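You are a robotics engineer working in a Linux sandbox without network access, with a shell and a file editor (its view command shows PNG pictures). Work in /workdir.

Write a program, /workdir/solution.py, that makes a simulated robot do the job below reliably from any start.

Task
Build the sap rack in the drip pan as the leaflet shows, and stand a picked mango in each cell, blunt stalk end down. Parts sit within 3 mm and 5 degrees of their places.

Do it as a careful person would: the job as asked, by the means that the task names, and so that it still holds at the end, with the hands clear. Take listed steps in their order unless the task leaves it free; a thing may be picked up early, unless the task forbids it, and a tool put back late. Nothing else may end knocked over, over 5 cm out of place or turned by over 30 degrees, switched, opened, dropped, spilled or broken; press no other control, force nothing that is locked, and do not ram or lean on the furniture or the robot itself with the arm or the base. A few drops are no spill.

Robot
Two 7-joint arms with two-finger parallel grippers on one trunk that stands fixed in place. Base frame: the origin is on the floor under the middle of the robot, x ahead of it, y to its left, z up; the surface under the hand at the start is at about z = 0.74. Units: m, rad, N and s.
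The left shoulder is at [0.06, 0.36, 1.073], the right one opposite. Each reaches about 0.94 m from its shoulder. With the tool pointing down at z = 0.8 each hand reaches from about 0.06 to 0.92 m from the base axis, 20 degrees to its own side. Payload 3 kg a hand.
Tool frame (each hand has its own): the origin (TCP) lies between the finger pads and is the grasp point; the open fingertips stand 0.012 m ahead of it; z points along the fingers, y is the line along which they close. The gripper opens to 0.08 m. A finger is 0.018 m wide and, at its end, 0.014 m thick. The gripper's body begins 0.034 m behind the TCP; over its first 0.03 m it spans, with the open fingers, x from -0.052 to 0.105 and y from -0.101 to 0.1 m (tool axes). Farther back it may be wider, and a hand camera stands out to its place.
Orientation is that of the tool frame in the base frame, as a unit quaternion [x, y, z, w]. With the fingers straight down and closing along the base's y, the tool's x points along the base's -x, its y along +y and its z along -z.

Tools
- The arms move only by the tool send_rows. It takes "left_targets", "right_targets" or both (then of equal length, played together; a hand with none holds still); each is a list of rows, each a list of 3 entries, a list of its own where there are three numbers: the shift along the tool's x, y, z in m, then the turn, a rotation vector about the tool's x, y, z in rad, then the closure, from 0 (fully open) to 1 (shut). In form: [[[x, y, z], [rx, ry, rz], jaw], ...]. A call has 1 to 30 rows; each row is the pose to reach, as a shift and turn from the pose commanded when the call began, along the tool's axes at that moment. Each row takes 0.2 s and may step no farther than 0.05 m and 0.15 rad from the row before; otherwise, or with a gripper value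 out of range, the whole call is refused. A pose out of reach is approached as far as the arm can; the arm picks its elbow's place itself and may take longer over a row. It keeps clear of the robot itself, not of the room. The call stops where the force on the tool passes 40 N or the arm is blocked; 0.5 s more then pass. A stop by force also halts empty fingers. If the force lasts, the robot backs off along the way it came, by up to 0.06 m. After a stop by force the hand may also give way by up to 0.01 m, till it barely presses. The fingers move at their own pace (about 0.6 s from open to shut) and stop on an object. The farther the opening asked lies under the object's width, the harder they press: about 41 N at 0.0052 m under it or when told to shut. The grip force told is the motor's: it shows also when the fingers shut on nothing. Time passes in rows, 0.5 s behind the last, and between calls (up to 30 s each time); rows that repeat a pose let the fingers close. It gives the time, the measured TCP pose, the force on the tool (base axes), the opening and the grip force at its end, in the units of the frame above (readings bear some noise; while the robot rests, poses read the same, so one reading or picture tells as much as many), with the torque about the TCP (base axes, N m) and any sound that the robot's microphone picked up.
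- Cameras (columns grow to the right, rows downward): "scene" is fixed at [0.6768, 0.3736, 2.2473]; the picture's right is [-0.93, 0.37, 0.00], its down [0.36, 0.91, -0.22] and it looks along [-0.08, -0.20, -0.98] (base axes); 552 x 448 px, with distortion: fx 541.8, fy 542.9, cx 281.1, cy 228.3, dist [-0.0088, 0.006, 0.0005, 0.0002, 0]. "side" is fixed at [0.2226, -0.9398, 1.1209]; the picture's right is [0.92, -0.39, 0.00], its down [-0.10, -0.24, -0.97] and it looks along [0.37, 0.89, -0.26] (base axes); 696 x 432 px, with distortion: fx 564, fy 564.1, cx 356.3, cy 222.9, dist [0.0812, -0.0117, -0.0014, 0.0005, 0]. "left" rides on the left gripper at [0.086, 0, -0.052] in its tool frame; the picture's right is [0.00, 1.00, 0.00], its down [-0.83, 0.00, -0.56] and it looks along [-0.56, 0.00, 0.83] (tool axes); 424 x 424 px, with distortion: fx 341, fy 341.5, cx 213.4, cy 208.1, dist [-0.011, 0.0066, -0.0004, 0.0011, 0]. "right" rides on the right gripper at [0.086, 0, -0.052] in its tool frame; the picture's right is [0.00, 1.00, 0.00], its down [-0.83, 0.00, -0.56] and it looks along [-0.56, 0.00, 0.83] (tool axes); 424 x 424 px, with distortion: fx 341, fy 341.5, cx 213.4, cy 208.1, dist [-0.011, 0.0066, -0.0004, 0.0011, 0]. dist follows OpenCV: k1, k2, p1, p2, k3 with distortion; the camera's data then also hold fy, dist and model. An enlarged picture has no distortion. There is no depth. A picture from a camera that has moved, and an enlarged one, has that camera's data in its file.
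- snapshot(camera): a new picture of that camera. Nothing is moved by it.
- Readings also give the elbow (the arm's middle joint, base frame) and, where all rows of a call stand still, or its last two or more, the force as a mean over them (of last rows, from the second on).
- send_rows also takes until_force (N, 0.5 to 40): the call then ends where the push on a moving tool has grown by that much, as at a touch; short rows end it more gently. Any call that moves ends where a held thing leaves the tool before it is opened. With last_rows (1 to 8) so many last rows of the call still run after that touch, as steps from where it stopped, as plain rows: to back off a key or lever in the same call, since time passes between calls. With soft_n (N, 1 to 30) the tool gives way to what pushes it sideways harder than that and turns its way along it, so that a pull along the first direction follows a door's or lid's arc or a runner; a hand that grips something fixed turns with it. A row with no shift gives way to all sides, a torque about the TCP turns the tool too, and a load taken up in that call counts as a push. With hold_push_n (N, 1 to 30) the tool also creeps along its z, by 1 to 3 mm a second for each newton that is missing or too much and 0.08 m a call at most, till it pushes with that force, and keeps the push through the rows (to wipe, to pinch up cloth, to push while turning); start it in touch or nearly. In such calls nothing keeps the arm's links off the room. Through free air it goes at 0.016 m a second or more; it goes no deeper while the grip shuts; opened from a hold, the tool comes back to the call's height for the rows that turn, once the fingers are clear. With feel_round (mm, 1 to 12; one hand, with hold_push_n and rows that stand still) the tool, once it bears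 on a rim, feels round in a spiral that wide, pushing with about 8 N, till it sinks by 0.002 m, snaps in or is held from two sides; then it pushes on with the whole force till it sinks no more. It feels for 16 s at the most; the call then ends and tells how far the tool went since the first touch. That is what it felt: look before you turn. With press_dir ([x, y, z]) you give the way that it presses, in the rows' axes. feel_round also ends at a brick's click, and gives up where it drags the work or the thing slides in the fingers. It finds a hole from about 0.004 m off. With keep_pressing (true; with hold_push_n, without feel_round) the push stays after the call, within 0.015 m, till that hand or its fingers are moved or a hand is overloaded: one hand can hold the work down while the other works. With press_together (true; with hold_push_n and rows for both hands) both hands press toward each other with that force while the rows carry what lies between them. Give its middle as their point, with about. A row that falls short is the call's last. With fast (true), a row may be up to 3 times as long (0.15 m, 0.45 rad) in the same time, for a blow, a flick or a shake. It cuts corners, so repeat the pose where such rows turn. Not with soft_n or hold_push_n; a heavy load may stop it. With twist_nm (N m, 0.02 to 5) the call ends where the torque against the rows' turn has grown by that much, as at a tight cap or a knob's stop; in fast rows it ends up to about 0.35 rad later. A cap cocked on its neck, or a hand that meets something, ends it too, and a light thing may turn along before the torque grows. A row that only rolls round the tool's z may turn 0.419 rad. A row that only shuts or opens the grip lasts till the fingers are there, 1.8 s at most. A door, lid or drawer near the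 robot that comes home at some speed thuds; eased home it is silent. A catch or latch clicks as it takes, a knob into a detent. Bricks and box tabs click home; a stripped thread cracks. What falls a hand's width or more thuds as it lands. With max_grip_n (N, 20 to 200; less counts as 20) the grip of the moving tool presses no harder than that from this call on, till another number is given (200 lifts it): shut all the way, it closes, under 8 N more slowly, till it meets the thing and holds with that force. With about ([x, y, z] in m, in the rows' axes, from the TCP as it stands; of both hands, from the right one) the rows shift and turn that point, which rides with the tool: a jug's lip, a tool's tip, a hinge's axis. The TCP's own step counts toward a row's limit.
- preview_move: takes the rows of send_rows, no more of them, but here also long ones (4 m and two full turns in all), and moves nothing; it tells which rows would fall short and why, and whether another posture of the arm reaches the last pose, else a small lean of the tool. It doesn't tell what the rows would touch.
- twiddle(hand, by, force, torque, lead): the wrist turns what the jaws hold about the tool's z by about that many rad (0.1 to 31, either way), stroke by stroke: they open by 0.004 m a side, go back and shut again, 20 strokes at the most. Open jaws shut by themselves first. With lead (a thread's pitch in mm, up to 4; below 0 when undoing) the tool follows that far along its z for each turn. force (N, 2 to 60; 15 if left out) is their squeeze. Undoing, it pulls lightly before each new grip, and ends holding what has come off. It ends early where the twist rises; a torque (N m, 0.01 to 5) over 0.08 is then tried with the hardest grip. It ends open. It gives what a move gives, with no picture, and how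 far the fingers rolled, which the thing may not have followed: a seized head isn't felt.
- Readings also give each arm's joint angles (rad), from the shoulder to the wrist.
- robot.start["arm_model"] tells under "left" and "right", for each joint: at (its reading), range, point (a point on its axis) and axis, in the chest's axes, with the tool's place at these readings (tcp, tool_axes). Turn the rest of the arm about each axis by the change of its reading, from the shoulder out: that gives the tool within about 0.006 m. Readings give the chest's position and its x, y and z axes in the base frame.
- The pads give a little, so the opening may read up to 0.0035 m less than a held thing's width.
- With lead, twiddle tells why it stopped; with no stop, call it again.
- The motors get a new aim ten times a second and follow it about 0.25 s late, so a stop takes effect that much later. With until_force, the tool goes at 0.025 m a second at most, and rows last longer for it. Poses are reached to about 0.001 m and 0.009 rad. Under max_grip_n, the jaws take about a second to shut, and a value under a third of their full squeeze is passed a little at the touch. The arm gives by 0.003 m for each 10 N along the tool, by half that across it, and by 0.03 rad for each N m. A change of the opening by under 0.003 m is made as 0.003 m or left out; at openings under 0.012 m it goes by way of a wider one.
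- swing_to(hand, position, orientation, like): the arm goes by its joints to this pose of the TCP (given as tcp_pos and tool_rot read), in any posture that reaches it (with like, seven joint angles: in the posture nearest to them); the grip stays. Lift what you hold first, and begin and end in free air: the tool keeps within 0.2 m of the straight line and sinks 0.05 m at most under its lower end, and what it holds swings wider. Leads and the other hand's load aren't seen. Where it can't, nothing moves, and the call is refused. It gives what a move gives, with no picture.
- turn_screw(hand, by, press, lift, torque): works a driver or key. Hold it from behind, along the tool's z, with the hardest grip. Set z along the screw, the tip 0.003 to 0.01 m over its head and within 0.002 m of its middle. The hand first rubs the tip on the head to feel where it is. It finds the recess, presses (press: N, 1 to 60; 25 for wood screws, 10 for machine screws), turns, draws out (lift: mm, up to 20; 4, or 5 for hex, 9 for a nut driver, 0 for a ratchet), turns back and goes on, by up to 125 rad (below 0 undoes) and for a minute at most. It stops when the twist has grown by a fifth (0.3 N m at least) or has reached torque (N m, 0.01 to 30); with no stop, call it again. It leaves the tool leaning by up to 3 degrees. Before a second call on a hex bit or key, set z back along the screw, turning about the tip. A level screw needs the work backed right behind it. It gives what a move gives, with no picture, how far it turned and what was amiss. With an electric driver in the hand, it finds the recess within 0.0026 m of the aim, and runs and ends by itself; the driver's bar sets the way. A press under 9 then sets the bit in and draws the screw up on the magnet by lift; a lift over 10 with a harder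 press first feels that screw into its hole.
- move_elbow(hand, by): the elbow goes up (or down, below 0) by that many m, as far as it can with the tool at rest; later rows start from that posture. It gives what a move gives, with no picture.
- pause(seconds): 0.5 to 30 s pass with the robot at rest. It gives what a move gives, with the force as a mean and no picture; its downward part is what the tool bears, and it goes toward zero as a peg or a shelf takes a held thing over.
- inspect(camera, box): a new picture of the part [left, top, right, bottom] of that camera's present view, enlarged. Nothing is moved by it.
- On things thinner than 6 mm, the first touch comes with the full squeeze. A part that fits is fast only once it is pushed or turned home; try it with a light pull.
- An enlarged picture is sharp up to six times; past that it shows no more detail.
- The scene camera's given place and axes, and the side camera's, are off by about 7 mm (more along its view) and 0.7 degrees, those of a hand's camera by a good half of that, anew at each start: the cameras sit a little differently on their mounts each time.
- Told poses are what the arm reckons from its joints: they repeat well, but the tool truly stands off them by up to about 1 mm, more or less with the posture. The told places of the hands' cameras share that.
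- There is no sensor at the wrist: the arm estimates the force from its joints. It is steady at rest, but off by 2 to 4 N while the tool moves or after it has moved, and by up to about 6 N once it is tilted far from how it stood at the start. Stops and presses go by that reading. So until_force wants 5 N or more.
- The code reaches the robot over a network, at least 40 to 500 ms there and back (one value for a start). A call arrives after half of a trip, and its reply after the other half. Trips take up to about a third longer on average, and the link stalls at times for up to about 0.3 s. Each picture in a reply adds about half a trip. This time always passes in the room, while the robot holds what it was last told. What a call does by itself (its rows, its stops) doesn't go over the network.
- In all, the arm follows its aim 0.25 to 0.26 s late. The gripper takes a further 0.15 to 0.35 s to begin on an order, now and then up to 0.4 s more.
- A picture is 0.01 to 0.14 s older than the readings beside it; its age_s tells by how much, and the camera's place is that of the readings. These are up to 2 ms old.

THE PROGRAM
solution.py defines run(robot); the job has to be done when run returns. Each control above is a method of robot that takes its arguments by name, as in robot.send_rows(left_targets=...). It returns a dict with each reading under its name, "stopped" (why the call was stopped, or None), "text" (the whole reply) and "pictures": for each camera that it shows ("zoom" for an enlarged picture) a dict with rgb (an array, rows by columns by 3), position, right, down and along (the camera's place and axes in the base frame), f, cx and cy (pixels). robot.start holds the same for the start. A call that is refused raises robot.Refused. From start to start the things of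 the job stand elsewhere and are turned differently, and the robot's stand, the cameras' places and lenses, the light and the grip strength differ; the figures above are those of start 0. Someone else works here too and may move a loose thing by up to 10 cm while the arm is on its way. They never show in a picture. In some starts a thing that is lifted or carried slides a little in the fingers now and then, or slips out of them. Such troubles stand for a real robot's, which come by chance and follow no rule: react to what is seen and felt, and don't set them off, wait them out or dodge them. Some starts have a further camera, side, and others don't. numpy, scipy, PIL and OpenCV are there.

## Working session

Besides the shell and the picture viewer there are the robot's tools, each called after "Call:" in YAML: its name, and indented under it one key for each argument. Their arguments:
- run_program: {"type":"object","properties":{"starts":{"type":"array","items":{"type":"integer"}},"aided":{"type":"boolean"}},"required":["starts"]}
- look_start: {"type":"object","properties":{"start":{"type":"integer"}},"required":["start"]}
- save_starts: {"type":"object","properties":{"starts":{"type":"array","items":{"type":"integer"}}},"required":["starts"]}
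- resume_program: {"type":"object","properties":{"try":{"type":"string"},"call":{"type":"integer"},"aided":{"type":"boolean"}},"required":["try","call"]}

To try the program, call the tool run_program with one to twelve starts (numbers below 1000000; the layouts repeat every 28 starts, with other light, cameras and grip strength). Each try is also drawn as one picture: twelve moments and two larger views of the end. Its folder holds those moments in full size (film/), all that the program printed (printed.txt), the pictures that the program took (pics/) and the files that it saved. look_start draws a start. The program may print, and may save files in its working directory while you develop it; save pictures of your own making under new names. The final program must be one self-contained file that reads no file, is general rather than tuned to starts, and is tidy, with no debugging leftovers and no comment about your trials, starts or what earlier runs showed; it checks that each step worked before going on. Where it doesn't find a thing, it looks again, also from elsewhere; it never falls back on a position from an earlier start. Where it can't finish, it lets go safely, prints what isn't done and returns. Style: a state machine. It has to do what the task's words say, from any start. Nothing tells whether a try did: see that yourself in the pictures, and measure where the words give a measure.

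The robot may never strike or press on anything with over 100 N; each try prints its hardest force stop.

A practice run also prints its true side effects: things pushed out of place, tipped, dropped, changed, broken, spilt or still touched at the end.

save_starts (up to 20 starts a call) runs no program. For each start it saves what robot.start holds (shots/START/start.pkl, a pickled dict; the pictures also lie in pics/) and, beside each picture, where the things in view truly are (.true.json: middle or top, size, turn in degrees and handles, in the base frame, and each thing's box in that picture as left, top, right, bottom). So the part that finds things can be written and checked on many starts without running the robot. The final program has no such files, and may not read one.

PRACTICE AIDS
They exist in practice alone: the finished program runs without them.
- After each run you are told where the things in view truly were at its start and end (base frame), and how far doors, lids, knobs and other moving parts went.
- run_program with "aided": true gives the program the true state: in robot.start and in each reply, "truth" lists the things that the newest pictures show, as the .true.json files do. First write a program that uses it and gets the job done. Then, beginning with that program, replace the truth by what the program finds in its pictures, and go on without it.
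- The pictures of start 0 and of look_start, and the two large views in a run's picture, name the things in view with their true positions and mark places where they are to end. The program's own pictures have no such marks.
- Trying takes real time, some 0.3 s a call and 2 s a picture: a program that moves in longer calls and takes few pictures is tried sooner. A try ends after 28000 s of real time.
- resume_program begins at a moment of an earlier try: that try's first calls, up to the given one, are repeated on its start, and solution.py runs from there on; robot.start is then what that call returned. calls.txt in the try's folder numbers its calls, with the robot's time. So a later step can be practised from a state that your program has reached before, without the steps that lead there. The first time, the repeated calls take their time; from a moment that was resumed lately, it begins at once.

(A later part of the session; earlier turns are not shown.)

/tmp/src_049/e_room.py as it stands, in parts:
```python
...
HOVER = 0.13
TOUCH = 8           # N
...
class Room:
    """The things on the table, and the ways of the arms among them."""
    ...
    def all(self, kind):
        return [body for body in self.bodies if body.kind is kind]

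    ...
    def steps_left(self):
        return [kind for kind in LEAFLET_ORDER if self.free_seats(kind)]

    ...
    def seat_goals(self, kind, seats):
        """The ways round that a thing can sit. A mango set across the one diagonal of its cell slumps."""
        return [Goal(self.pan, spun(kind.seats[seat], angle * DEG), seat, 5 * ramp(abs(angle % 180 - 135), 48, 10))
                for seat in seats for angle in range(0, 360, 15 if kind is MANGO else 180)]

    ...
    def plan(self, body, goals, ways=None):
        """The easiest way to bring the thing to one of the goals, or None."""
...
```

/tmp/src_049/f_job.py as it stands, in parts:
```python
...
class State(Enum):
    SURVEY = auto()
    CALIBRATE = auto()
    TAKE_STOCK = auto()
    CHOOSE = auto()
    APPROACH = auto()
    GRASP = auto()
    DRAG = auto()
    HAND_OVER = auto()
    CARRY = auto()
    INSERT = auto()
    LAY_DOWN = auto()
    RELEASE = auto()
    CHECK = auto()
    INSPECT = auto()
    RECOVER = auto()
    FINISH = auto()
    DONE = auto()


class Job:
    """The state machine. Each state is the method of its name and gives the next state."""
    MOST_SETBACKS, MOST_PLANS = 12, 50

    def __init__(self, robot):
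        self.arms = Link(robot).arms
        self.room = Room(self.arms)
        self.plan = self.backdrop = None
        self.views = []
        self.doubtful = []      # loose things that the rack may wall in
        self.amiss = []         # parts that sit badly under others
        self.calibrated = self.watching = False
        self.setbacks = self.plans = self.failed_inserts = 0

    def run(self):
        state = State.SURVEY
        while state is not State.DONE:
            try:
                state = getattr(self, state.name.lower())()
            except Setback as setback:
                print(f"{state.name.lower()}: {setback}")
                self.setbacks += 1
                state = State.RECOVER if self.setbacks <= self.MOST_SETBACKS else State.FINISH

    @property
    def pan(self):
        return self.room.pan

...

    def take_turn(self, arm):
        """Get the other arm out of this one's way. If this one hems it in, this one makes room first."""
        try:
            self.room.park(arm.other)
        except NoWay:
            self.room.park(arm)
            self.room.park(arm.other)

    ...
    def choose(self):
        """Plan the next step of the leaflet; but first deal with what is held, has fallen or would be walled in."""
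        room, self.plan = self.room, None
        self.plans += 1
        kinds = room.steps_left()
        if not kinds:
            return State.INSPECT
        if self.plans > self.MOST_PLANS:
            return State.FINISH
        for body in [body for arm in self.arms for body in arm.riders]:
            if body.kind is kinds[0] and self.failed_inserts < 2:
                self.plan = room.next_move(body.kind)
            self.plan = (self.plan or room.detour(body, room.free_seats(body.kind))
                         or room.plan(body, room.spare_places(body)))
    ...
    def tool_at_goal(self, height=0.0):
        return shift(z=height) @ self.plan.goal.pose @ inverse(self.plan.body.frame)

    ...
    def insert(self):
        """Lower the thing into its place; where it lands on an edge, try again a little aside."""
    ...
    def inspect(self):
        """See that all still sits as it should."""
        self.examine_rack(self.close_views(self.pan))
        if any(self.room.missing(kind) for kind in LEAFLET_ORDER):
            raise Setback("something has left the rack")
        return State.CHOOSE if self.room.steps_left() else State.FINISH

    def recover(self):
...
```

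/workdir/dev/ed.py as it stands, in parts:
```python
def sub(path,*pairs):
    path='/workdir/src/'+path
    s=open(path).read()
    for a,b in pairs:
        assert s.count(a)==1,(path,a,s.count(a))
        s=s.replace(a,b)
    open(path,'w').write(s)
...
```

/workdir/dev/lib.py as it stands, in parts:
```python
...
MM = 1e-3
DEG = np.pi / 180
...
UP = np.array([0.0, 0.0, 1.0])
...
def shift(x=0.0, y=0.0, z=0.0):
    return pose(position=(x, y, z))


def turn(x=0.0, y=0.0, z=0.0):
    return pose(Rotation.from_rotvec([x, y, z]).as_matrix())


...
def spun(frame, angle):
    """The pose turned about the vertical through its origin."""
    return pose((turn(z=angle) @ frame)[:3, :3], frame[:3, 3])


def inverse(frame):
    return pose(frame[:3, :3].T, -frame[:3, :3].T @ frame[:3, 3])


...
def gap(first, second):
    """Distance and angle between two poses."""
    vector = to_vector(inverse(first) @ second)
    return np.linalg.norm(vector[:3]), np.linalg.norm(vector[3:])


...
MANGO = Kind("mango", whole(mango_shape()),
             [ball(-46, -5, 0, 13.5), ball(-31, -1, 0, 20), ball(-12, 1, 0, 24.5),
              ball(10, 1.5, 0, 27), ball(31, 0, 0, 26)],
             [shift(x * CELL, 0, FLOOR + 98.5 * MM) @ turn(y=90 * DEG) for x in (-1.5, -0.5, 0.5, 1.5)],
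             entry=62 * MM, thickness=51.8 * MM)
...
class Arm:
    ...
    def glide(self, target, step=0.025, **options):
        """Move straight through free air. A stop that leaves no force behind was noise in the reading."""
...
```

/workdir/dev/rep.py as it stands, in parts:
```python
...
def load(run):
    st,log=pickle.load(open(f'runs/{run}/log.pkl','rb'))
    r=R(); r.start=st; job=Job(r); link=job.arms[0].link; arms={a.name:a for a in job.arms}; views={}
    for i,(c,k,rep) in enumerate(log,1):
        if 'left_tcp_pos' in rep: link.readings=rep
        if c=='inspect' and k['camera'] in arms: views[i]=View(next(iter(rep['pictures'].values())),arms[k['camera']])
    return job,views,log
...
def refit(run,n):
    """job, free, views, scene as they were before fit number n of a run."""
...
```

View /tmp/m167.png

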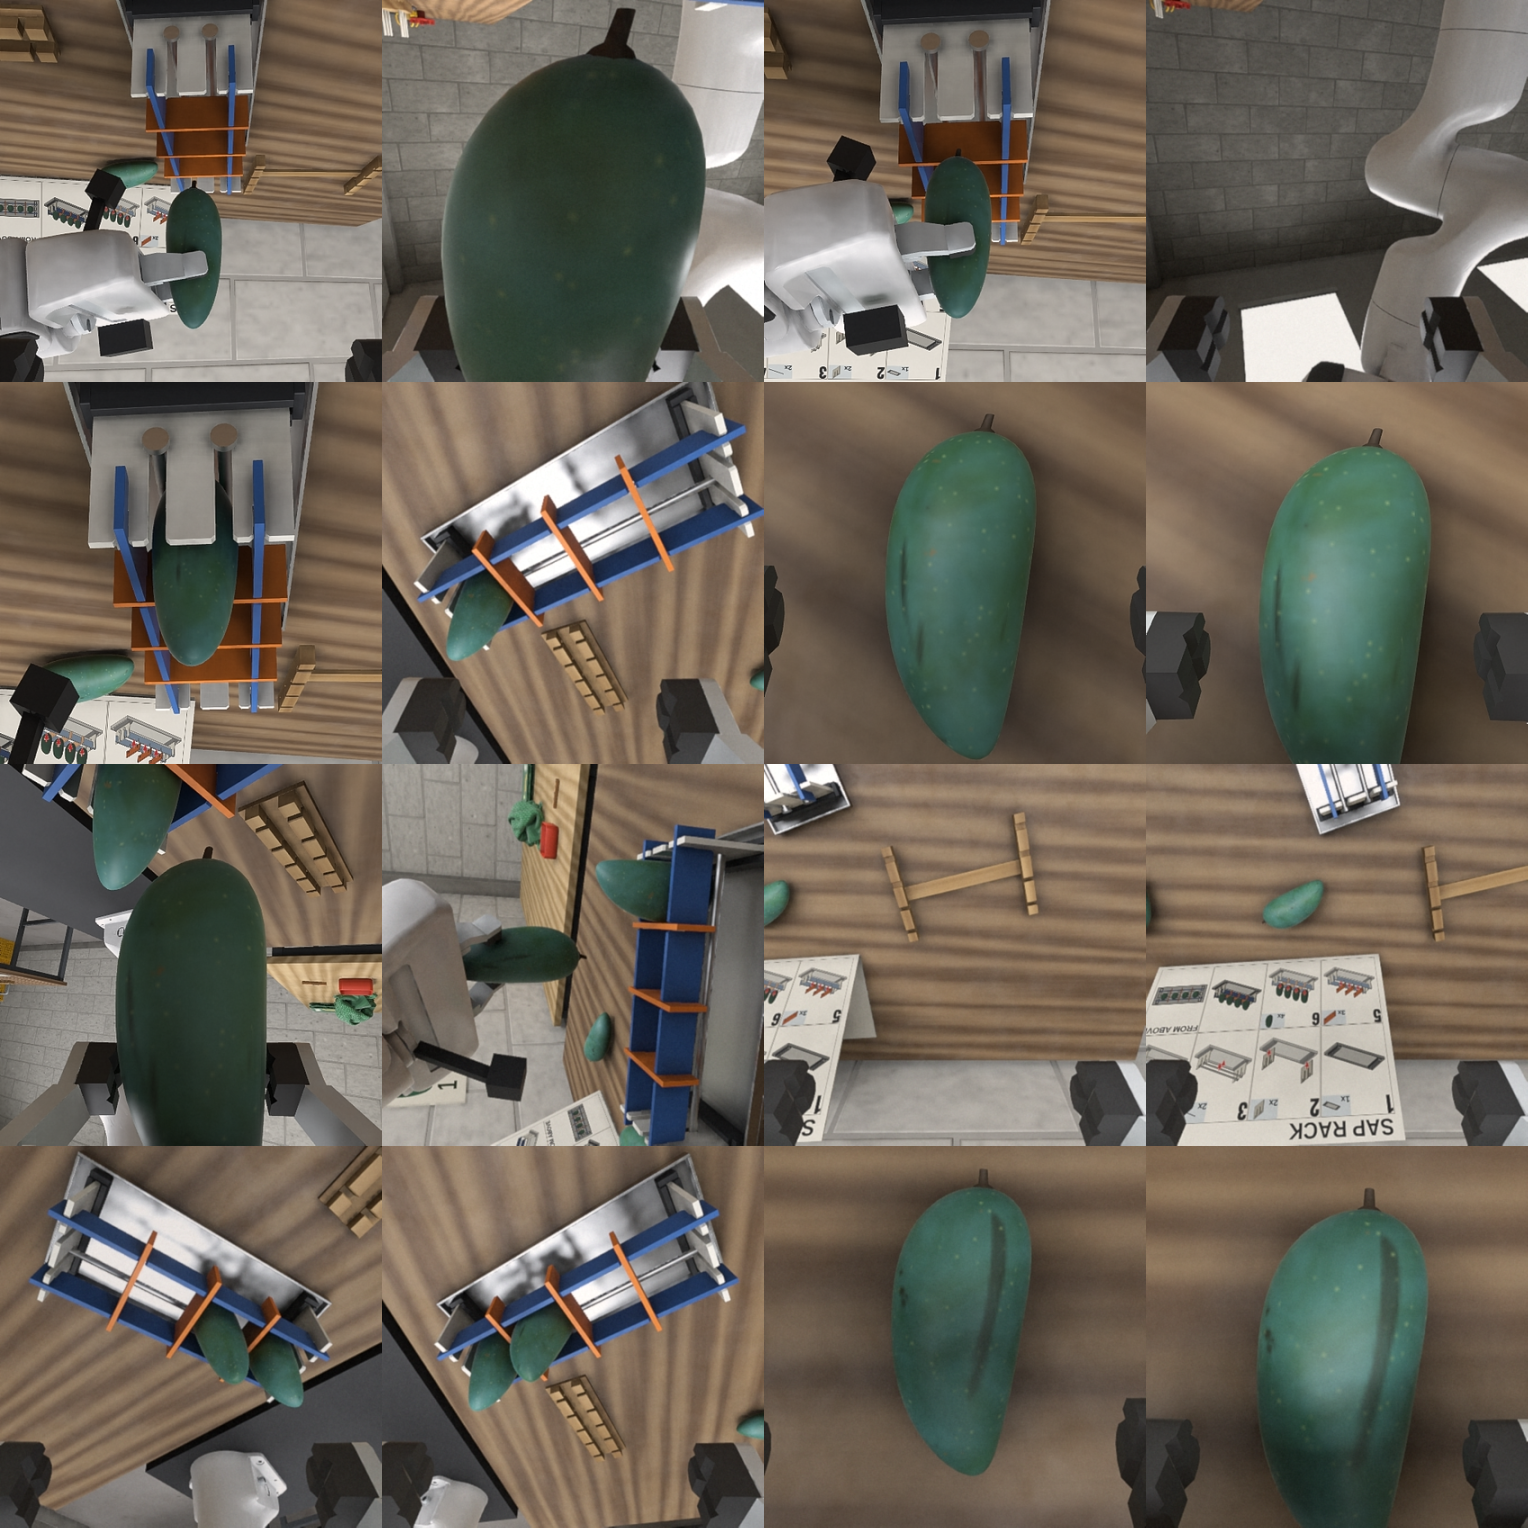

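```bash
cd /workdir; cp -r src runs/src_049_backup; sed -n 1,345p src/e_room.py
```

```text
# ---------------------------------------------------------------- planning

HOVER = 0.13
TOUCH = 8           # N
HALVES = (0, np.pi)
MEETING_PLACE = shift(0.48, 0, TABLE + 0.32)
AWKWARD = 7.0       # costs of plans
NO_WAY = 50.0


@dataclass
class Grip:
    """The tool's pose in a thing's frame, the width between the fingers (0: shut), and their play round it."""
    frame: np.ndarray
    width: float
    play: float
    cost: float = 0.0
    askew: np.ndarray = None    # the pose in which the fingers come down, if closing them turns the thing

    def on(self, body, height=0.0):
        """The tool's pose on the thing, or drawn up so far from it without scraping a flat part's sides."""
        if self.askew is not None:
            return shift(z=height) @ body.pose @ self.askew
        tool = body.pose @ self.frame
        return shift(*height * unit(UP - tool[2, 1] * tool[:3, 1])) @ tool


@dataclass
class Goal:
    """Where a thing is to go: a pose on a base (None: the table), and which seat of the rack that is."""
    base: Body
    frame: np.ndarray
    seat: int = None
    cost: float = 0.0

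    @property
    def pose(self):
        return self.frame if self.base is None else self.base.pose @ self.frame

    @property
    def resting(self):
        """The thing's pose once it has been let go."""
        return self.pose if self.base else lying_mango(*self.frame[:2, 3], heading(self.frame), self.frame[2, 2] < 0)


@dataclass
class Plan:
    """An arm takes a thing by a grip and brings it to a goal, if it has one."""
    arm: Arm
    body: Body
    grip: Grip
    goal: Goal
    over_thing: np.ndarray      # the postures above the two ends
    over_goal: np.ndarray
    cost: float


def across_mango(x, lean, flip, under, yaw, roll):
    """The tool's pose with the fingers on both sides of a mango, and the mango's width between them."""
    frame = (shift(x * MM) @ turn(z=5 * DEG) @ turn(x=under) @ turn(z=yaw * DEG) @ turn(x=roll * DEG)
             @ shift(z=0.3 * abs(roll) * MM) @ turn(y=-lean * DEG) @ POINT_DOWN @ turn(z=flip))
    skin = apply(inverse(frame), MANGO.pieces[0][0].points)
    between = skin[(abs(skin[:, ::2] - (0, MM)) < (9 * MM, 8 * MM)).all(axis=1), 1]
    return frame @ shift(y=(between.min() + between.max()) / 2), np.ptp(between)


def mango_grip(x, lean, flip, under, yaw=0, roll=0):
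    """Fingers that come down askew turn a mango half way into line. Taken near its tip, it swings or slides."""
    frame, width = across_mango(x, lean, flip, under, yaw / 2, roll)
    askew, breadth = across_mango(x, lean, flip, under, yaw, roll)
    return Grip(frame, width, breadth - width + 12 * MM, (x / 15) ** 4 / 2 + (yaw / 14) ** 2 + abs(roll) / 6, askew)


def mango_grips(slanted):
    if slanted:
        ways = [mango_grip(*way) for way in product(
            (0, -16, -26), (-20, 0, 20, 38, 48), HALVES, HALVES, span(33, 11), (0, -10, 10, -18, 18))]
        return [way for way in ways if way.width + way.play < Arm.WIDE + 2 * MM]
    stances = ((48, np.pi), (38, np.pi), (26, np.pi), (10, np.pi), (20, 0), (5, 0))
    return [replace(mango_grip(x, lean, flip, under), cost=cost)
            for (x, cost), (lean, flip), under in product(((-15, 0), (-19, 1.5)), stances, HALVES)]


def rod_grips(slanted):
    """The higher grips are for a rod that lies on the table."""
    return [Grip(shift(x * MM) @ turn(y=lean * DEG) @ shift(z=height) @ POINT_DOWN @ turn(z=flip),
                 ROD.thickness, 10 * MM, abs(lean) / 8 + abs(x) / 15 + (height - ROD.grip_height) / MM)
            for x, lean, height, flip in product(span(80 * slanted, 40), span(24, 12),
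                                                 (ROD.grip_height, 6.6 * MM), HALVES)]


def face_grips(kind, slanted):
    stances = [(0, 0), (0, 12), (0, 24)]
    if slanted:
        stances += [(x, lean) for x in (20, 44) for lean in (12, 24, 36, 48, 60)]
    return [Grip(shift(side * x * MM, 0, kind.grip_height) @ turn(y=side * lean * DEG) @ POINT_DOWN @ turn(z=flip),
                 kind.thickness, 10 * MM, min(lean / 8, 2 + lean / 24))
            for (x, lean), side, flip in product(stances, (-1, 1), HALVES) if lean or side > 0]


@cache
def grips(kind, slanted=False):
    """The ways to hold a sort of thing with only the fingers meeting it. Slanted grips are for awkward places."""
    ways = mango_grips(slanted) if kind is MANGO else rod_grips(slanted) if kind is ROD else face_grips(kind, slanted)
    hand = np.array([row for row in hand_balls(0, 1) if row[2] < -0.03])
    return [way for way in ways
            if distances(apply(way.frame, hand[:, :3]), hand[:, 3], kind.slabs, floor=-1) > -0.5 * MM]


def foot_grips(kind):
    """The ways to take a flat part that stands on its head."""
    headlong = shift(z=kind.corners[:, 2].max()) @ turn(y=np.pi)
    return [replace(way, frame=headlong @ way.frame) for way in grips(kind, slanted=True)]


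@cache
def edge_grips(kind):
    """The ways to take a part that lies flat, off its middle and with the fingertips short of its lower face.

    An end plate is too wide for the hand, so one finger's corner goes into a deep slot.
    """
    if kind is PLATE:
        stances = [(17 + 3.7 * np.cos(2 * lean * DEG) * np.sign(lean), lean, 3.7 * abs(np.sin(2 * lean * DEG)))
                   for lean in (45, -45, 32, -32)]
    elif kind is RAIL:
        stances = [(x, lean, 4.2) for x in (52, 88, 35, 110) for lean in (20, 0)]
    else:
        stances = [(49, 20, 4.2), (40, 0, 4.2), (29, 20, 4.2), (20, 0, 4.2)]
    width = (35 if kind is PLATE else 36) * MM
    return [Grip(turn(z=face) @ shift(side * x * MM, (2.5 - depth) * MM, width / 2) @ turn(x=-90 * DEG)
                 @ turn(y=side * lean * DEG) @ shift(-np.sign(side * lean) * 9 * MM, 0, 12.2 * MM) @ POINT_DOWN
                 @ turn(z=flip), width, 10 * MM, rank / 2)
            for (rank, (x, lean, depth)), side, face, flip in product(enumerate(stances), (-1, 1), HALVES, HALVES)]


def presses(body):
    """The ways to set the shut fingertips on a part that lies about flat."""
    return [Grip(inverse(body.pose) @ shift(*body.middle + x * MM * body.pose[:3, 0] + 16 * MM * UP) @ turn(z=yaw * DEG)
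                 @ turn(y=lean * DEG) @ POINT_DOWN, 0, 0, (abs(x) + abs(lean)) / 15)
            for x, yaw, lean in product((0, -42, 42), range(0, 360, 30), (0, -20, 20))]


class Room:
    """The things on the table, and the ways of the arms among them."""

    def __init__(self, arms, bodies=()):
        self.arms, self.bodies = arms, list(bodies)

    def all(self, kind):
        return [body for body in self.bodies if body.kind is kind]

    @property
    def pan(self):
        return self.all(PAN)[0]

    def add(self, body):
        self.bodies.append(body)
        if body.base:
            body.base.riders.append(body)

    def forget(self, body):
        body.rebase(None)
        self.bodies.remove(body)

    def missing(self, kind):
        return len(self.all(kind)) < len(kind.seats)

    def is_new(self, body):
        """Whether it is not just a known thing seen once more."""
        return all(np.linalg.norm(body.middle - other.middle) > 0.015 for other in self.all(body.kind))

    def loose(self, kind):
        return [body for body in self.all(kind) if body.seat is None]

    def free_seats(self, kind):
        taken = [body.seat for body in self.all(kind)]
        return [seat for seat in range(len(kind.seats)) if seat not in taken]

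    def steps_left(self):
        return [kind for kind in LEAFLET_ORDER if self.free_seats(kind)]

    def locked(self, kind):
        """Whether parts of a later step are in, so that those of this kind can no longer be moved."""
        return any(body.seat is not None for later in LEAFLET_ORDER[LEAFLET_ORDER.index(kind) + 1:-1]
                   for body in self.all(later))

    def seat_goals(self, kind, seats):
        """The ways round that a thing can sit. A mango set across the one diagonal of its cell slumps."""
        return [Goal(self.pan, spun(kind.seats[seat], angle * DEG), seat, 5 * ramp(abs(angle % 180 - 135), 48, 10))
                for seat in seats for angle in range(0, 360, 15 if kind is MANGO else 180)]

    def store_of(self, kind):
        return next(body for body in self.bodies if kind in dict(STORES.get(body.kind, ())))

    def empty_slots(self, kind, *leaving):
        """The frames in its store that could take a part of this kind."""
        store = self.store_of(kind)
        slabs = self.slabs(store, *leaving)
        return [frame for meant, frame in STORES[store.kind] if (meant is ROD) == (kind is ROD)
                and distances(apply(store.pose @ frame, kind.balls[:, :3]), 0, slabs) > 6 * MM]

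    def slabs(self, *without):
        """The bulk of what is on the table, leaving out these bodies."""
        return [piece for body in self.bodies if body.base not in self.arms and body not in without
                for piece in body.slabs]

    def obstacles(self, arm):
        """The same with the other arm's load."""
        return self.slabs() + [piece for body in arm.other.riders for piece in body.slabs]

    def rate(self, arm, tools, openings, slabs):
        """The cost of coming straight down to each tool pose (inf: no way), and the posture above it."""
        tools, shut = np.array(tools), hand_balls(0, arm.side)
        balls = shut + np.multiply.outer(openings, hand_balls(1, arm.side) - shut)
        centres = np.einsum("nij,nkj->nki", tools[:, :3, :3], balls[..., :3]) + tools[:, None, :3, 3]
        wrists = tools[:, :3, 3] - 0.21 * tools[:, :3, 2]
        usable = np.linalg.norm(wrists - arm.shoulder, axis=1) < 0.83
        room = np.full(len(tools), 0.02)
        for rise in (0, 0.012, 0.025, 0.04, 0.06):
            room[usable] = np.minimum(room[usable], distances(centres[usable] + rise * UP, shut[:, 3], slabs))
            usable &= room > 0.5 * MM
        costs, postures = np.full(len(tools), np.inf), np.zeros((len(tools), 7))
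        if usable.any():
            low, low_cost = arm.chain.solve(tools[usable])
            high, high_cost = arm.chain.follow(shift(z=HOVER) @ tools[usable], low)
            apart = np.min([distances(*arm.links(low), slabs),
                            distances(*arm.balls(low, arm.WIDE), arm.other.parked, floor=0),
                            distances(*arm.balls(high, arm.WIDE), arm.other.parked)], axis=0)
            costs[usable] = (np.maximum(low_cost, high_cost) + arm.reluctance(high)
                             + 6 * ramp(room[usable], 6 * MM, 0) ** 2
                             + np.where(apart > 0.01, 4 * ramp(apart, 0.05, 0.01), np.inf))
            postures[usable] = high
        return costs, postures

    def plan(self, body, goals, ways=None):
        """The easiest way to bring the thing to one of the goals, or None."""
        if not goals:
            return None
        slabs, best = self.slabs(body), None
        held = isinstance(body.base, Arm)
        if held:
            ways = [Grip(inverse(body.frame), body.base.opening, 10 * MM)]
        ways = ways or grips(body.kind, slanted=goals[0].seat is None)
        for arm in [body.base] if held else self.arms:
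            costs, over_thing = np.zeros(1), [None]
            if not held:
                costs, over_thing = self.rate(arm, [way.on(body) for way in ways],
                                              [way.width + way.play for way in ways], slabs)
            costs += [way.cost for way in ways]
            pairs = [(i, goal) for i in np.argsort(costs)[:16] if np.isfinite(costs[i]) for goal in goals]
            if not pairs:
                continue
            totals, over_goal = self.rate(arm, [goal.pose @ ways[i].frame for i, goal in pairs],
                                          [ways[i].width + 7 * MM for i, _ in pairs], slabs)
            totals += [costs[i] + goal.cost for i, goal in pairs]
            k = totals.argmin()
            if totals[k] < (best.cost if best else np.inf):
                i, goal = pairs[k]
                best = Plan(arm, body, ways[i], goal, over_thing[i], over_goal[k], totals[k])
        return best

    def foreseen(self, kind, filled=()):
        """The room once the steps before this kind's are done and these of its seats are filled."""
        later = Room(self.arms, [b for b in self.bodies if b.kind not in LEAFLET_ORDER or b.seat is not None])
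        for earlier in LEAFLET_ORDER[:LEAFLET_ORDER.index(kind)]:
            later.bodies += [Body(earlier, earlier.seats[seat], self.pan) for seat in self.free_seats(earlier)]
        later.bodies += [Body(kind, kind.seats[seat], self.pan) for seat in filled]
        return later

    def cost_to_seat(self, body, seats, filled=()):
        plan = self.foreseen(body.kind, filled).plan(body, self.seat_goals(body.kind, seats))
        return plan.cost if plan else NO_WAY

    def next_move(self, kind):
        """Plan to fill the next seat from one end of the rack, with a thing that the later seats can spare."""
        loose, free = self.loose(kind), self.free_seats(kind)
        first = ([body for body in loose if body.base in self.arms]
                 or [body for body in loose if body.base is self.pan] or loose)
        options = []
        for seats in [free, free[::-1]][:len(free)]:
            plans = [self.plan(body, self.seat_goals(kind, seats[:1])) if body in first else None for body in loose]
            costs = [[plan.cost if plan else NO_WAY * (1 if body in first else 10)
                      for body, plan in zip(loose, plans)]]
            costs += [[min(self.cost_to_seat(body, [seats[i]], seats[:i]), 2 * AWKWARD) for body in loose]
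                      for i in range(1, len(loose))]
            rows, columns = linear_sum_assignment(costs)
            options.append((np.array(costs)[rows, columns].sum(), loose[columns[0]], plans[columns[0]], seats[:1]))
        _, body, plan, seats = min(options, key=lambda option: option[0])
        if plan is None:
            return next(filter(None, (self.detour(other, seats) for other in [body] + first)), None)
        return plan.cost > AWKWARD and self.detour(body, seats, plan.cost) or plan

    def free_spots(self, body):
        """Places on the table with room for a thing; the best come first."""
        back = self.all(LEAFLET)[0].pose[0, 3]
        spots = grid(back - np.arange(0.16, 0.5, 0.08), self.pan.pose[1, 3] + span(0.48, 0.08), [TABLE + 0.05])
        room = distances(spots[:, None], 0, self.slabs(body), floor=0)
        merit = np.minimum(room, 0.14) - 0.1 * np.linalg.norm(spots - body.pose[:3, 3], axis=1)
        return spots[[i for i in np.argsort(-merit) if room[i] > 0.09][:15], :2]

    def spare_places(self, body):
        """The empty slots of its store or, for a mango, free spots on the table."""
        if body.kind is not MANGO:
            return [Goal(self.store_of(body.kind), spun(frame, angle))
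                    for frame, angle in product(self.empty_slots(body.kind, body), HALVES)]
        attitude = turn(x=np.pi * (body.pose[2, 2] < 0))
        if body.base in self.arms:      # the hand stays upright, however the mango has turned in it
            tool = inverse(body.frame)
            lean = np.clip(np.arcsin(tool[0, 2]), -20 * DEG, 20 * DEG)
            attitude = shift(tool[0, 3]) @ turn(y=-lean) @ POINT_DOWN @ turn(z=np.pi * (tool[0, 0] > 0)) @ body.frame
        return [Goal(None, lying_mango(x, y, np.arctan2(y - arm.shoulder[1], x), False) @ attitude)
                for x, y in self.free_spots(body) for arm in self.arms]

    def detour(self, body, seats, least=NO_WAY):
        """Plan to put a thing down at a place from where it gets to one of the seats at less than this cost."""
        best = None
        for goal in self.spare_places(body):
            plan = self.plan(body, [goal])
            onward = plan and self.cost_to_seat(Body(body.kind, goal.resting), seats)
            if plan and plan.cost + onward < least:
                best, least = plan, plan.cost + onward
                if onward < AWKWARD / 2:
                    break
        return best

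    def rescue(self, body):
        """Plan to bring a fallen part to its seat or its store; failing that, to get it off the table at all."""
        due = self.free_seats(body.kind) if body.kind is self.steps_left()[0] else []
        seats = self.seat_goals(body.kind, due)
        plan = (self.plan(body, seats) or self.plan(body, self.spare_places(body))
                or self.plan(body, seats, grips(body.kind, slanted=True)))
        if plan or body.kind is ROD:
            return plan
        return self.pick_up(body, self.slabs(body)) or self.drag_clear(body)

    def pick_up(self, body, slabs):
        """Plan to take a flat part in a way that only serves to pass it to the other hand."""
        ways, plans = edge_grips(body.kind) + foot_grips(body.kind), []
        for arm in self.arms:
            costs, postures = self.rate(arm, [way.on(body, 2.5 * MM) for way in ways],
                                        [way.width + way.play for way in ways], slabs)
            plans += [Plan(arm, body, way, None, posture, None, cost + way.cost)
                      for way, posture, cost in zip(ways, postures, costs) if np.isfinite(cost)]
        return min(plans, key=lambda plan: plan.cost, default=None)
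```

```bash
cd /workdir; sed -n 195,301p src/d_arm.py; cat dev/sab.py
```

```text
        force = self.read("force")
        for _ in range(3):
            stopped = self.line(target, step, **options)
            if gap(self.pose, target)[0] < 3 * MM:
                return
            if stopped and np.linalg.norm(self.read("force") - force) > 5:
                break
        raise Setback(f"the {self.name} hand did not get to its goal: {stopped or 'it fell short'}")

    def settle(self, target):
        """Take up what is left of the way to a near target."""
        for _ in range(3):
            distance, angle = gap(self.pose, target)
            if distance < 0.35 * MM and angle < 0.2 * DEG:
                break
            self.glide(target, 0.01)

    def swing(self, joints, halvings=2):
        """Go to a posture by the joints; in shorter legs if the robot finds no way."""
        tool = self.chain.forward(joints[None])[0][0]
        try:
            reply = self.link.call("swing_to", hand=self.name, position=tool[:3, 3].tolist(),
                                   orientation=Rotation.from_matrix(tool[:3, :3]).as_quat().tolist(),
                                   like=joints.tolist())
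        except NoWay:
            if not halvings or abs(joints - self.joints).max() < 0.2:
                raise
            self.swing((self.joints + joints) / 2, halvings - 1)
            self.swing(joints, halvings - 1)
            return
        if reply["stopped"]:
            raise Setback(f"the {self.name} arm was stopped: {reply['stopped']}")

    def set_opening(self, width, **options):
        self.closure = float(np.clip(1 - width / self.WIDE, 0, 1))
        self.send(np.zeros((2, 6)), **options)

    def close_gently(self, width):
        """Take a soft thing with about 10 N. The fingers close in one go: a bare touch can make them snatch."""
        self.set_opening(width - 6.1 * MM, max_grip_n=20)
        self.tighten()

    def tighten(self):
        """Make a gentle grip that is too loose a little firmer, by the least steps that the gripper makes."""
        for _ in range(3):
            if self.squeeze < 6.5:
                self.set_opening(self.WIDE * (1 - self.closure) - (3.1 + (self.squeeze < 1.5)) * MM)

    def take(self, body, grip):
        """Close the fingers on a thing, which then rides with the hand."""
        self.load_width = grip.width
        if body.kind is MANGO:
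            self.close_gently(grip.width)
        else:
            self.set_opening(0, max_grip_n=45)
        if not self.holds:
            raise Setback(f"the fingers missed the {body.kind.name}")
        body.rebase(self)
        body.frame = inverse(grip.frame)

    @property
    def holds(self):
        """Whether the fingers press on something as wide as what they took."""
        return self.squeeze > 1.5 and abs(self.opening - self.load_width) < 0.2 * self.load_width + 1.5 * MM

    def aim(self, rotation, point, distance):
        """The tool pose with this orientation whose camera sees the point clear of the fingers."""
        seen_at = apply(self.mount, unit(np.array([0, -0.1, 1])) * distance)
        return pose(rotation[:3, :3], point - rotation[:3, :3] @ seen_at)

    def look(self, points=None, margin=0.012):
        """A picture of the whole view, or enlarged on the points."""
        size = np.array(self.lens["rgb"].shape[1::-1])
        low, high = np.zeros(2), size
        if points is not None:
            local = apply(inverse(self.pose @ self.mount), points)
            depth = np.maximum(local[:, 2:], 0.03)
            pixels = local[:, :2] / depth * self.lens["f"] + (self.lens["cx"], self.lens["cy"])
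            border = margin * self.lens["f"] / depth
            low, high = np.clip((pixels - border).min(0), 0, size), np.clip((pixels + border).max(0), 0, size)
        half = max((high - low).max(), size.max() / 5) / 2
        middle = np.clip((low + high) / 2, half, size - half)
        box = [int(round(v)) for v in (*(middle - half), *(middle + half))]
        reply = self.link.call("inspect", camera=self.name, box=box)
        return View(next(iter(reply["pictures"].values())), self)


class Link:
    """The robot and its latest readings."""

    def __init__(self, robot):
        self.robot, self.readings = robot, robot.start
        self.arms = [Arm(self, "right"), Arm(self, "left")]

    def call(self, control, **arguments):
        """Use a control and keep its readings. A refusal or a lost load is a setback."""
        try:
            reply = getattr(self.robot, control)(**arguments)
        except self.robot.Refused as refusal:
            raise NoWay(f"{control} was refused: {refusal}") from refusal
        if "left_tcp_pos" in reply:
            self.readings = reply
        if "left the tool" in (reply.get("stopped") or ""):
            raise Setback("a thing has slipped out of the fingers")
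        return reply




# ---- practice only: drop parts on purpose
_S = dict(todo=None)
_carry0 = Job.carry
def _carry(self):
    arm, body, plan = self.plan.arm, self.plan.body, self.plan
    if _S['todo'] is None:
        st = arm.link.robot.start
        _S['rng'] = rng = np.random.default_rng(int(abs(st['left_tcp_pos'][0] + st['right_tcp_pos'][1]) * 1e4) + int(st['pictures']['left']['rgb'].sum()) + SAB_SEED)
        _S['todo'] = {k: [int(rng.integers(len(k.seats))), rng.choice(SAB_MODES)] for k in SAB_KINDS}
    t, rng = _S['todo'].get(body.kind), _S['rng']
    if t and plan.goal.seat is not None and len(body.kind.seats) - len(self.room.free_seats(body.kind)) == t[0]:
        del _S['todo'][body.kind]
        _say('NOTE SABOTAGE', body.kind.name, t[1])
        if t[1] == 'store':
            arm.glide(shift(z=-rng.uniform(0, 0.07)) @ arm.pose @ shift(y=rng.uniform(-7, 7) * MM))
        else:
            self.take_turn(arm)
            stops = self.room.route(arm, plan.over_goal)
            if t[1] == 'way':
                q = np.array([arm.joints] + stops); f = rng.uniform(0.25, 0.85) * (len(q) - 1); i = int(f)
                stops = stops[:i] + [q[i] + (q[i + 1] - q[i]) * (f - i)]
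            for q in stops: arm.swing(q)
            if t[1] == 'goal': arm.glide(shift(z=-rng.uniform(0, 0.05)) @ arm.pose @ shift(y=rng.uniform(-4, 4) * MM))
        c = arm.closure
        arm.set_opening(arm.opening + 0.016); arm.set_opening(arm.WIDE * (1 - c))
        T = [t for t in arm.link.robot.snapshot(camera='scene').get('truth', []) if t['name'].split()[-1] == body.kind.name.split()[-1]]
        _say('NOTE lies', [(np.round(np.array(t['centre']) / MM).astype(int).tolist(), t['tilt']) for t in T])
    return _carry0(self)
Job.carry = _carry
```

```bash
cd /workdir; sed -n 1,99p src/a_head.py | grep -n "^def \|^import\|^from"; grep -n "def spun" -A6 src/a_head.py; grep -n "def gap" -A6 src/a_head.py; sed -n 146,195p src/d_arm.py; cat dev/res.py; cat dev/ed.py
```

```text
10:from contextlib import suppress
11:from copy import copy
12:from dataclasses import dataclass, replace
13:from enum import Enum, auto
14:from functools import cache
15:from itertools import product
17:import cv2
18:import numpy as np
19:from scipy.interpolate import CubicSpline
20:from scipy.optimize import linear_sum_assignment
21:from scipy.spatial.transform import Rotation
31:def pose(rotation=np.eye(3), position=(0, 0, 0)):
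37:def shift(x=0.0, y=0.0, z=0.0):
41:def turn(x=0.0, y=0.0, z=0.0):
45:def level(x, y, z, yaw):
49:def spun(frame, angle):
54:def inverse(frame):
58:def from_vector(vector):
63:def to_vector(frame):
67:def gap(first, second):
73:def apply(frame, points):
77:def heading(frame):
81:def unit(vectors):
85:def ramp(values, zero, one):
89:def grid(*axes):
93:def span(half, step):
49:def spun(frame, angle):
50-    """The pose turned about the vertical through its origin."""
51-    return pose((turn(z=angle) @ frame)[:3, :3], frame[:3, 3])
52-
53-
54-def inverse(frame):
55-    return pose(frame[:3, :3].T, -frame[:3, :3].T @ frame[:3, 3])
67:def gap(first, second):
68-    """Distance and angle between two poses."""
69-    vector = to_vector(inverse(first) @ second)
70-    return np.linalg.norm(vector[:3]), np.linalg.norm(vector[3:])
71-
72-
73-def apply(frame, points):
        _, axes, points = self.chain.forward(joints)
        elbow, wrist, hinge = points[:, 3], points[:, 5], axes[:, 5]
        centres = [elbow + (wrist - elbow) * f for f in np.linspace(0, 0.8, 6)]
        centres += [wrist - self.side * hinge * across - (wrist - elbow) * back
                    for across, back in ((0, 0), (0.07, 0), (0.07, 0.2), (0.05, 0.4))]
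        return np.stack(centres, axis=1), np.array([0.075] * 3 + [0.06] * 3 + [0.058] * 4)

    def balls(self, joints, opening, load=()):
        """The same for the forearm, the hand and its load."""
        tools, (links, radii) = self.chain.forward(joints)[0], self.links(joints)
        carried = np.concatenate([hand_balls(opening, self.side), np.reshape(load, (-1, 4))])
        centres = np.einsum("nij,kj->nki", tools[:, :3, :3], carried[:, :3]) + tools[:, None, :3, 3]
        return np.concatenate([centres, links], axis=1), np.r_[carried[:, 3], radii]

    def bulk(self, joints):
        """Balls round the arm in a posture, wide enough for the robot to let the other arm near them."""
        (tool,), _, (points,) = self.chain.forward(joints[None])
        elbow, wrist = points[3], points[5]
        return [ball(*point / MM, radius) for point, radius in (
            (self.shoulder, 205), (self.shoulder - 0.2 * UP, 150), (elbow, 150), ((elbow + wrist) / 2, 130),
            (wrist, 130), (apply(tool, (0, 0, -0.06)), 130))]

    def reluctance(self, postures):
        """A cost for postures like those that have led to trouble; half of it if only the wrist differs."""
        return sum(cost / 2 * (abs(postures - joints)[:, :count].max(axis=1) < 0.3)
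                   for joints, cost in self.grudges for count in (4, 7))

    def reaches(self, tool):
        return np.isfinite(self.chain.solve(tool[None])[1][0])

    def load(self):
        return [(*apply(body.frame, row[:3]), row[3]) for body in self.riders for row in body.kind.balls]

    def send(self, steps, **options):
        """Send shifts and turns as rows. Gives why they were stopped, or None."""
        rows = [[list(map(float, step[:3])), list(map(float, step[3:])), self.closure] for step in steps]
        return self.link.call("send_rows", **{f"{self.name}_targets": rows}, **options)["stopped"]

    def line(self, target, step=0.025, **options):
        """Move the tool straight to the target. Gives why it was stopped, or None."""
        while True:
            way = to_vector(inverse(self.pose) @ target)
            count = int(max(np.linalg.norm(way[:3]) / step, np.linalg.norm(way[3:]) / 0.1)) + 1
            stopped = self.send([way * i / count for i in range(1, min(count, 30) + 1)], **options)
            if stopped or count <= 30:
                return stopped

    def glide(self, target, step=0.025, **options):
        """Move straight through free air. A stop that leaves no force behind was noise in the reading."""
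        force = self.read("force")


# ---- practice only: go on from the state before fit RES_FIT of run RES_RUN
_run0 = run
def run(robot):
    st, _ = _pickle.load(open(f'/workdir/runs/{RES_RUN}/log.pkl', 'rb')); F = _pickle.load(open(f'/workdir/runs/{RES_RUN}/fits.pkl', 'rb'))[RES_FIT]
    now = robot.start; robot.start = {**st, **{k: v for k, v in now.items() if k != 'pictures'}}
    K = {k.name: k for k in LEAFLET_ORDER + FIXTURES}
    init = Job.__init__
    def _init(self, robot):
        init(self, robot); arms = {a.name: a for a in self.arms}
        for a in self.arms: a.mount, a.cast = F['arms'][a.name]
        B = [Body(K[k], f) for k, f, _, _ in F['bodies']]
        for b, (_, _, base, seat) in zip(B, F['bodies']):
            b.seat = seat
            if base is not None: b.base = arms[base] if isinstance(base, str) else B[base]; b.base.riders.append(b)
        self.room.bodies = B; self.calibrated = True
    Job.__init__ = _init
    _run0(robot)
def sub(path,*pairs):
    path='/workdir/src/'+path
    s=open(path).read()
    for a,b in pairs:
        assert s.count(a)==1,(path,a,s.count(a))
        s=s.replace(a,b)
    open(path,'w').write(s)
def between(path,a,b,new):
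    path='/workdir/src/'+path
    s=open(path).read(); i=s.index(a); j=s.index(b,i) if b else len(s)
    open(path,'w').write(s[:i]+new+s[j:])
```

```bash
cd /workdir; grep -H "mango in pan" runs/04[01]_*/debug.txt runs/048_*/debug.txt runs/038_*/debug.txt | awk '$NF>=10' | sed 's/runs.//; s/.debug.txt//'; sed -n 345,487p src/e_room.py | grep -n "def overlook" -A22
```

```text
040_start91:[627] mango in pan [38.22  8.28 98.22] axis [-0.04 -0.23 -0.97] lean 13
040_start91:[671] mango in pan [-30.53   8.33  97.19] axis [-0.12 -0.22 -0.97] lean 14
041_start99:[589] mango in pan [-100.8    -5.38  100.43] axis [-0.26  0.16 -0.95] lean 18
048_start111:[442] mango in pan [-101.63    8.47   98.04] axis [-0.05 -0.21 -0.98] lean 12
048_start113:[607] mango in pan [-105.78   -3.32  101.23] axis [ 0.1   0.14 -0.99] lean 10
048_start49:[659] mango in pan [-98.59   9.39  97.24] axis [-0.09 -0.18 -0.98] lean 12
123:    def overlook(self, arm, body, side=0):
124-        """Bring the camera over a long thing, or to one side of it, so that it lies across the picture."""
125-        tools, costs = [], []
126-        for roll, lean in product((-120, -90, -60, 60, 90, 120), (30, 20, 10) if side else (0,)):
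127-            sway = -side * lean * DEG - np.sign(roll) * 28 * DEG * abs(side)
128-            rotation = turn(z=heading(body.pose)) @ turn(x=sway) @ turn(z=roll * DEG) @ POINT_DOWN
129-            tools.append(arm.aim(rotation, body.pose[:3, 3] + 0.06 * UP, 0.34 if side else 0.3))
130-            costs.append(abs(side) * (abs(roll) == 90) - lean / 10)
131-        return self.visit(arm, tools, np.array(costs))
132-
133-    def park(self, arm):
134-        """Take the arm to its rest. If it finds no way, the hand first goes a part of it in a straight line."""
135-        way = (arm.chain.forward(arm.rest[None])[0][0] - arm.pose)[:3, 3]
136-        if np.linalg.norm(way) > 0.01:
137-            try:
138-                self.travel(arm, arm.rest)
139-            except NoWay:
140-                arm.line(shift(*0.4 * way) @ arm.pose, 0.01, until_force=2 * TOUCH)
141-                self.travel(arm, arm.rest)
142-
143-
```

```bash
cd /workdir/dev; python3 - <<'EOF'
from ed import *
sub('e_room.py',
('''    def free_spots(self, body):
''','''    def straightening(self, mango):
        """Plan to stand a mango upright in its cell by the least turn."""
        goal = min(self.seat_goals(MANGO, [mango.seat]), key=lambda goal: gap(goal.frame, mango.frame)[1])
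        return self.plan(mango, [goal])

    def free_spots(self, body):
'''))
sub('f_job.py',
('''    DRAG = auto()
''','''    STRAIGHTEN = auto()
    DRAG = auto()
'''),
('''    MOST_SETBACKS, MOST_PLANS = 12, 50
''','''    MOST_SETBACKS, MOST_PLANS = 12, 60
    MOST_LEAN = 15 * DEG
'''),
('''        self.calibrated = self.watching = False
''','''        self.tries_left = [2] * len(MANGO.seats)    # to straighten the mango in each cell
        self.calibrated = self.watching = False
'''),
('''    def take_turn(self, arm):
''','''    @property
    def slumped(self):
        """The mangoes that lean far in their cells and may yet be straightened."""
        return [body for body in self.room.all(MANGO) if body.seat is not None and self.tries_left[body.seat]
                and -body.frame[2, 0] < np.cos(self.MOST_LEAN)]

    def take_turn(self, arm):
'''),
('''        """Plan the next step of the leaflet; but first deal with what is held, has fallen or would be walled in."""
        room, self.plan = self.room, None
        self.plans += 1
        kinds = room.steps_left()
''','''        """Plan the next step; but first deal with what has slumped, is held, has fallen or would be walled in."""
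        room, self.plan = self.room, None
        self.plans += 1
        while self.slumped and self.free_arms == self.arms:
            mango = self.slumped[0]
            self.tries_left[mango.seat] -= 1
            self.plan = room.straightening(mango)
            if self.plan:
                return State.APPROACH
        kinds = room.steps_left()
'''),
('''        self.failed_inserts = 0
        arm.glide(lifted, 5 * MM, until_force=2 * TOUCH)
        arm.glide(high)
        return State.CARRY if self.plan.goal else State.HAND_OVER
''','''        self.failed_inserts = 0
        if body.seat is not None:
            return State.STRAIGHTEN
        arm.glide(lifted, 5 * MM, until_force=2 * TOUCH)
        arm.glide(high)
        return State.CARRY if self.plan.goal else State.HAND_OVER

    def straighten(self):
        """Right a slumped mango in its cell and lift it out, clear of the loose dividers, to set it in anew."""
        arm, self.plan.body.seat = self.plan.arm, None
        for height in (2 * MM, 0.05):
            arm.glide(self.tool_at_goal(height), 5 * MM, until_force=TOUCH)
        arm.glide(self.tool_at_goal(HOVER))
        return State.CHOOSE
'''),
('''        return State.CHOOSE if self.room.steps_left() else State.FINISH
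''','''        return State.CHOOSE if self.room.steps_left() or self.slumped else State.FINISH
'''))
EOF
cd ..; ./build.sh debug; cat > dev/t9.py <<'EOF'
# offline: can a slumped mango be straightened?
import sys; sys.path.insert(0,'/workdir/dev')
from rep import *
rng=np.random.default_rng(0)
for run in sys.argv[1:]:
    fits=pickle.load(open(f'runs/{run}/fits.pkl','rb')); job,free,views,B=refit(run,max(fits))
    room=job.room; ms=sorted(room.all(MANGO),key=lambda m:m.seat); out=[]
    for m in ms:
        keep=m.frame; ok=0; okn=0
        for t in range(8):
            az,d=rng.uniform(0,2*np.pi,2)
            f=spun(MANGO.seats[m.seat],az); foot=shift(*f[:3,3]-0.035*UP)
            m.frame=shift(z=-5*MM)@foot@turn(np.cos(d)*18*DEG,np.sin(d)*18*DEG)@inverse(foot)@f
            m.frame[:2,3]=0.5*(m.frame[:2,3]+f[:2,3])
            ok+=room.straightening(m) is not None
            r2=Room(job.arms,[b for b in room.bodies if b.kind is not MANGO or b.seat<=m.seat])
            okn+=r2.straightening(m) is not None
        m.frame=keep; out.append(f'{okn}/{ok}')
    print(run,'of 8 (one neighbour / all):',*out,flush=True)
EOF
python3 dev/t9.py 048_start48 048_start50 048_start51 048_start111 & python3 dev/t9.py 048_start52 048_start53 048_start103 048_start113; wait
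```

```text
048_start48 of 8 (one neighbour / all): 2/1 0/0 1/0 0/0
048_start52 of 8 (one neighbour / all): 2/1 0/0 0/0 0/0
048_start50 of 8 (one neighbour / all): 2/0 1/0 1/0 1/1
048_start53 of 8 (one neighbour / all): 5/5 0/0 0/0 0/0
048_start51 of 8 (one neighbour / all): 1/0 0/0 0/0 0/0
048_start103 of 8 (one neighbour / all): 2/1 0/0 0/0 1/1
048_start111 of 8 (one neighbour / all): 1/1 0/0 1/0 1/1
048_start113 of 8 (one neighbour / all): 3/3 0/0 1/0 1/1
```

```bash
cd /workdir; sed -e 's/^rng=.*/rng=np.random.default_rng(0)\nimport os\nXS=eval(os.environ["XS"]); hand=np.array([r for r in hand_balls(0,1) if r[2]<-0.03])\nW=[mango_grip(*w) for w in product(XS,(0,20,38,48,60),HALVES,HALVES)]\nW=[w for w in W if distances(apply(w.frame,hand[:,:3]),hand[:,3],MANGO.slabs,floor=-1)>-0.5*MM]; print(XS,len(W),sorted({round(w.width\/MM) for w in W}))\nRoom.straightening=lambda s,m: s.plan(m,[min(s.seat_goals(MANGO,[m.seat]),key=lambda g:gap(g.frame,m.frame)[1])],W)/' dev/t9.py > dev/t10.py
(XS="(-19,-26)" python3 dev/t10.py 048_start48 048_start50 048_start52 048_start53 > /tmp/a.txt) & XS="(-19,-26,-32)" python3 dev/t10.py 048_start48 048_start50 048_start52 048_start53 > /tmp/b.txt; wait; cat /tmp/a.txt /tmp/b.txt
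```

```text
(-19, -26) 36 [49, 50, 52, 53]
048_start48 of 8 (one neighbour / all): 6/3 5/3 6/4 8/8
048_start50 of 8 (one neighbour / all): 8/4 6/3 5/3 5/5
048_start52 of 8 (one neighbour / all): 4/3 7/3 5/2 5/5
048_start53 of 8 (one neighbour / all): 7/6 6/4 5/2 3/3
(-19, -26, -32) 56 [47, 48, 49, 50, 52, 53]
048_start48 of 8 (one neighbour / all): 8/6 8/7 7/5 8/8
048_start50 of 8 (one neighbour / all): 8/4 8/4 8/5 6/6
048_start52 of 8 (one neighbour / all): 8/6 7/4 6/4 7/7
048_start53 of 8 (one neighbour / all): 8/7 8/7 5/2 3/3
```

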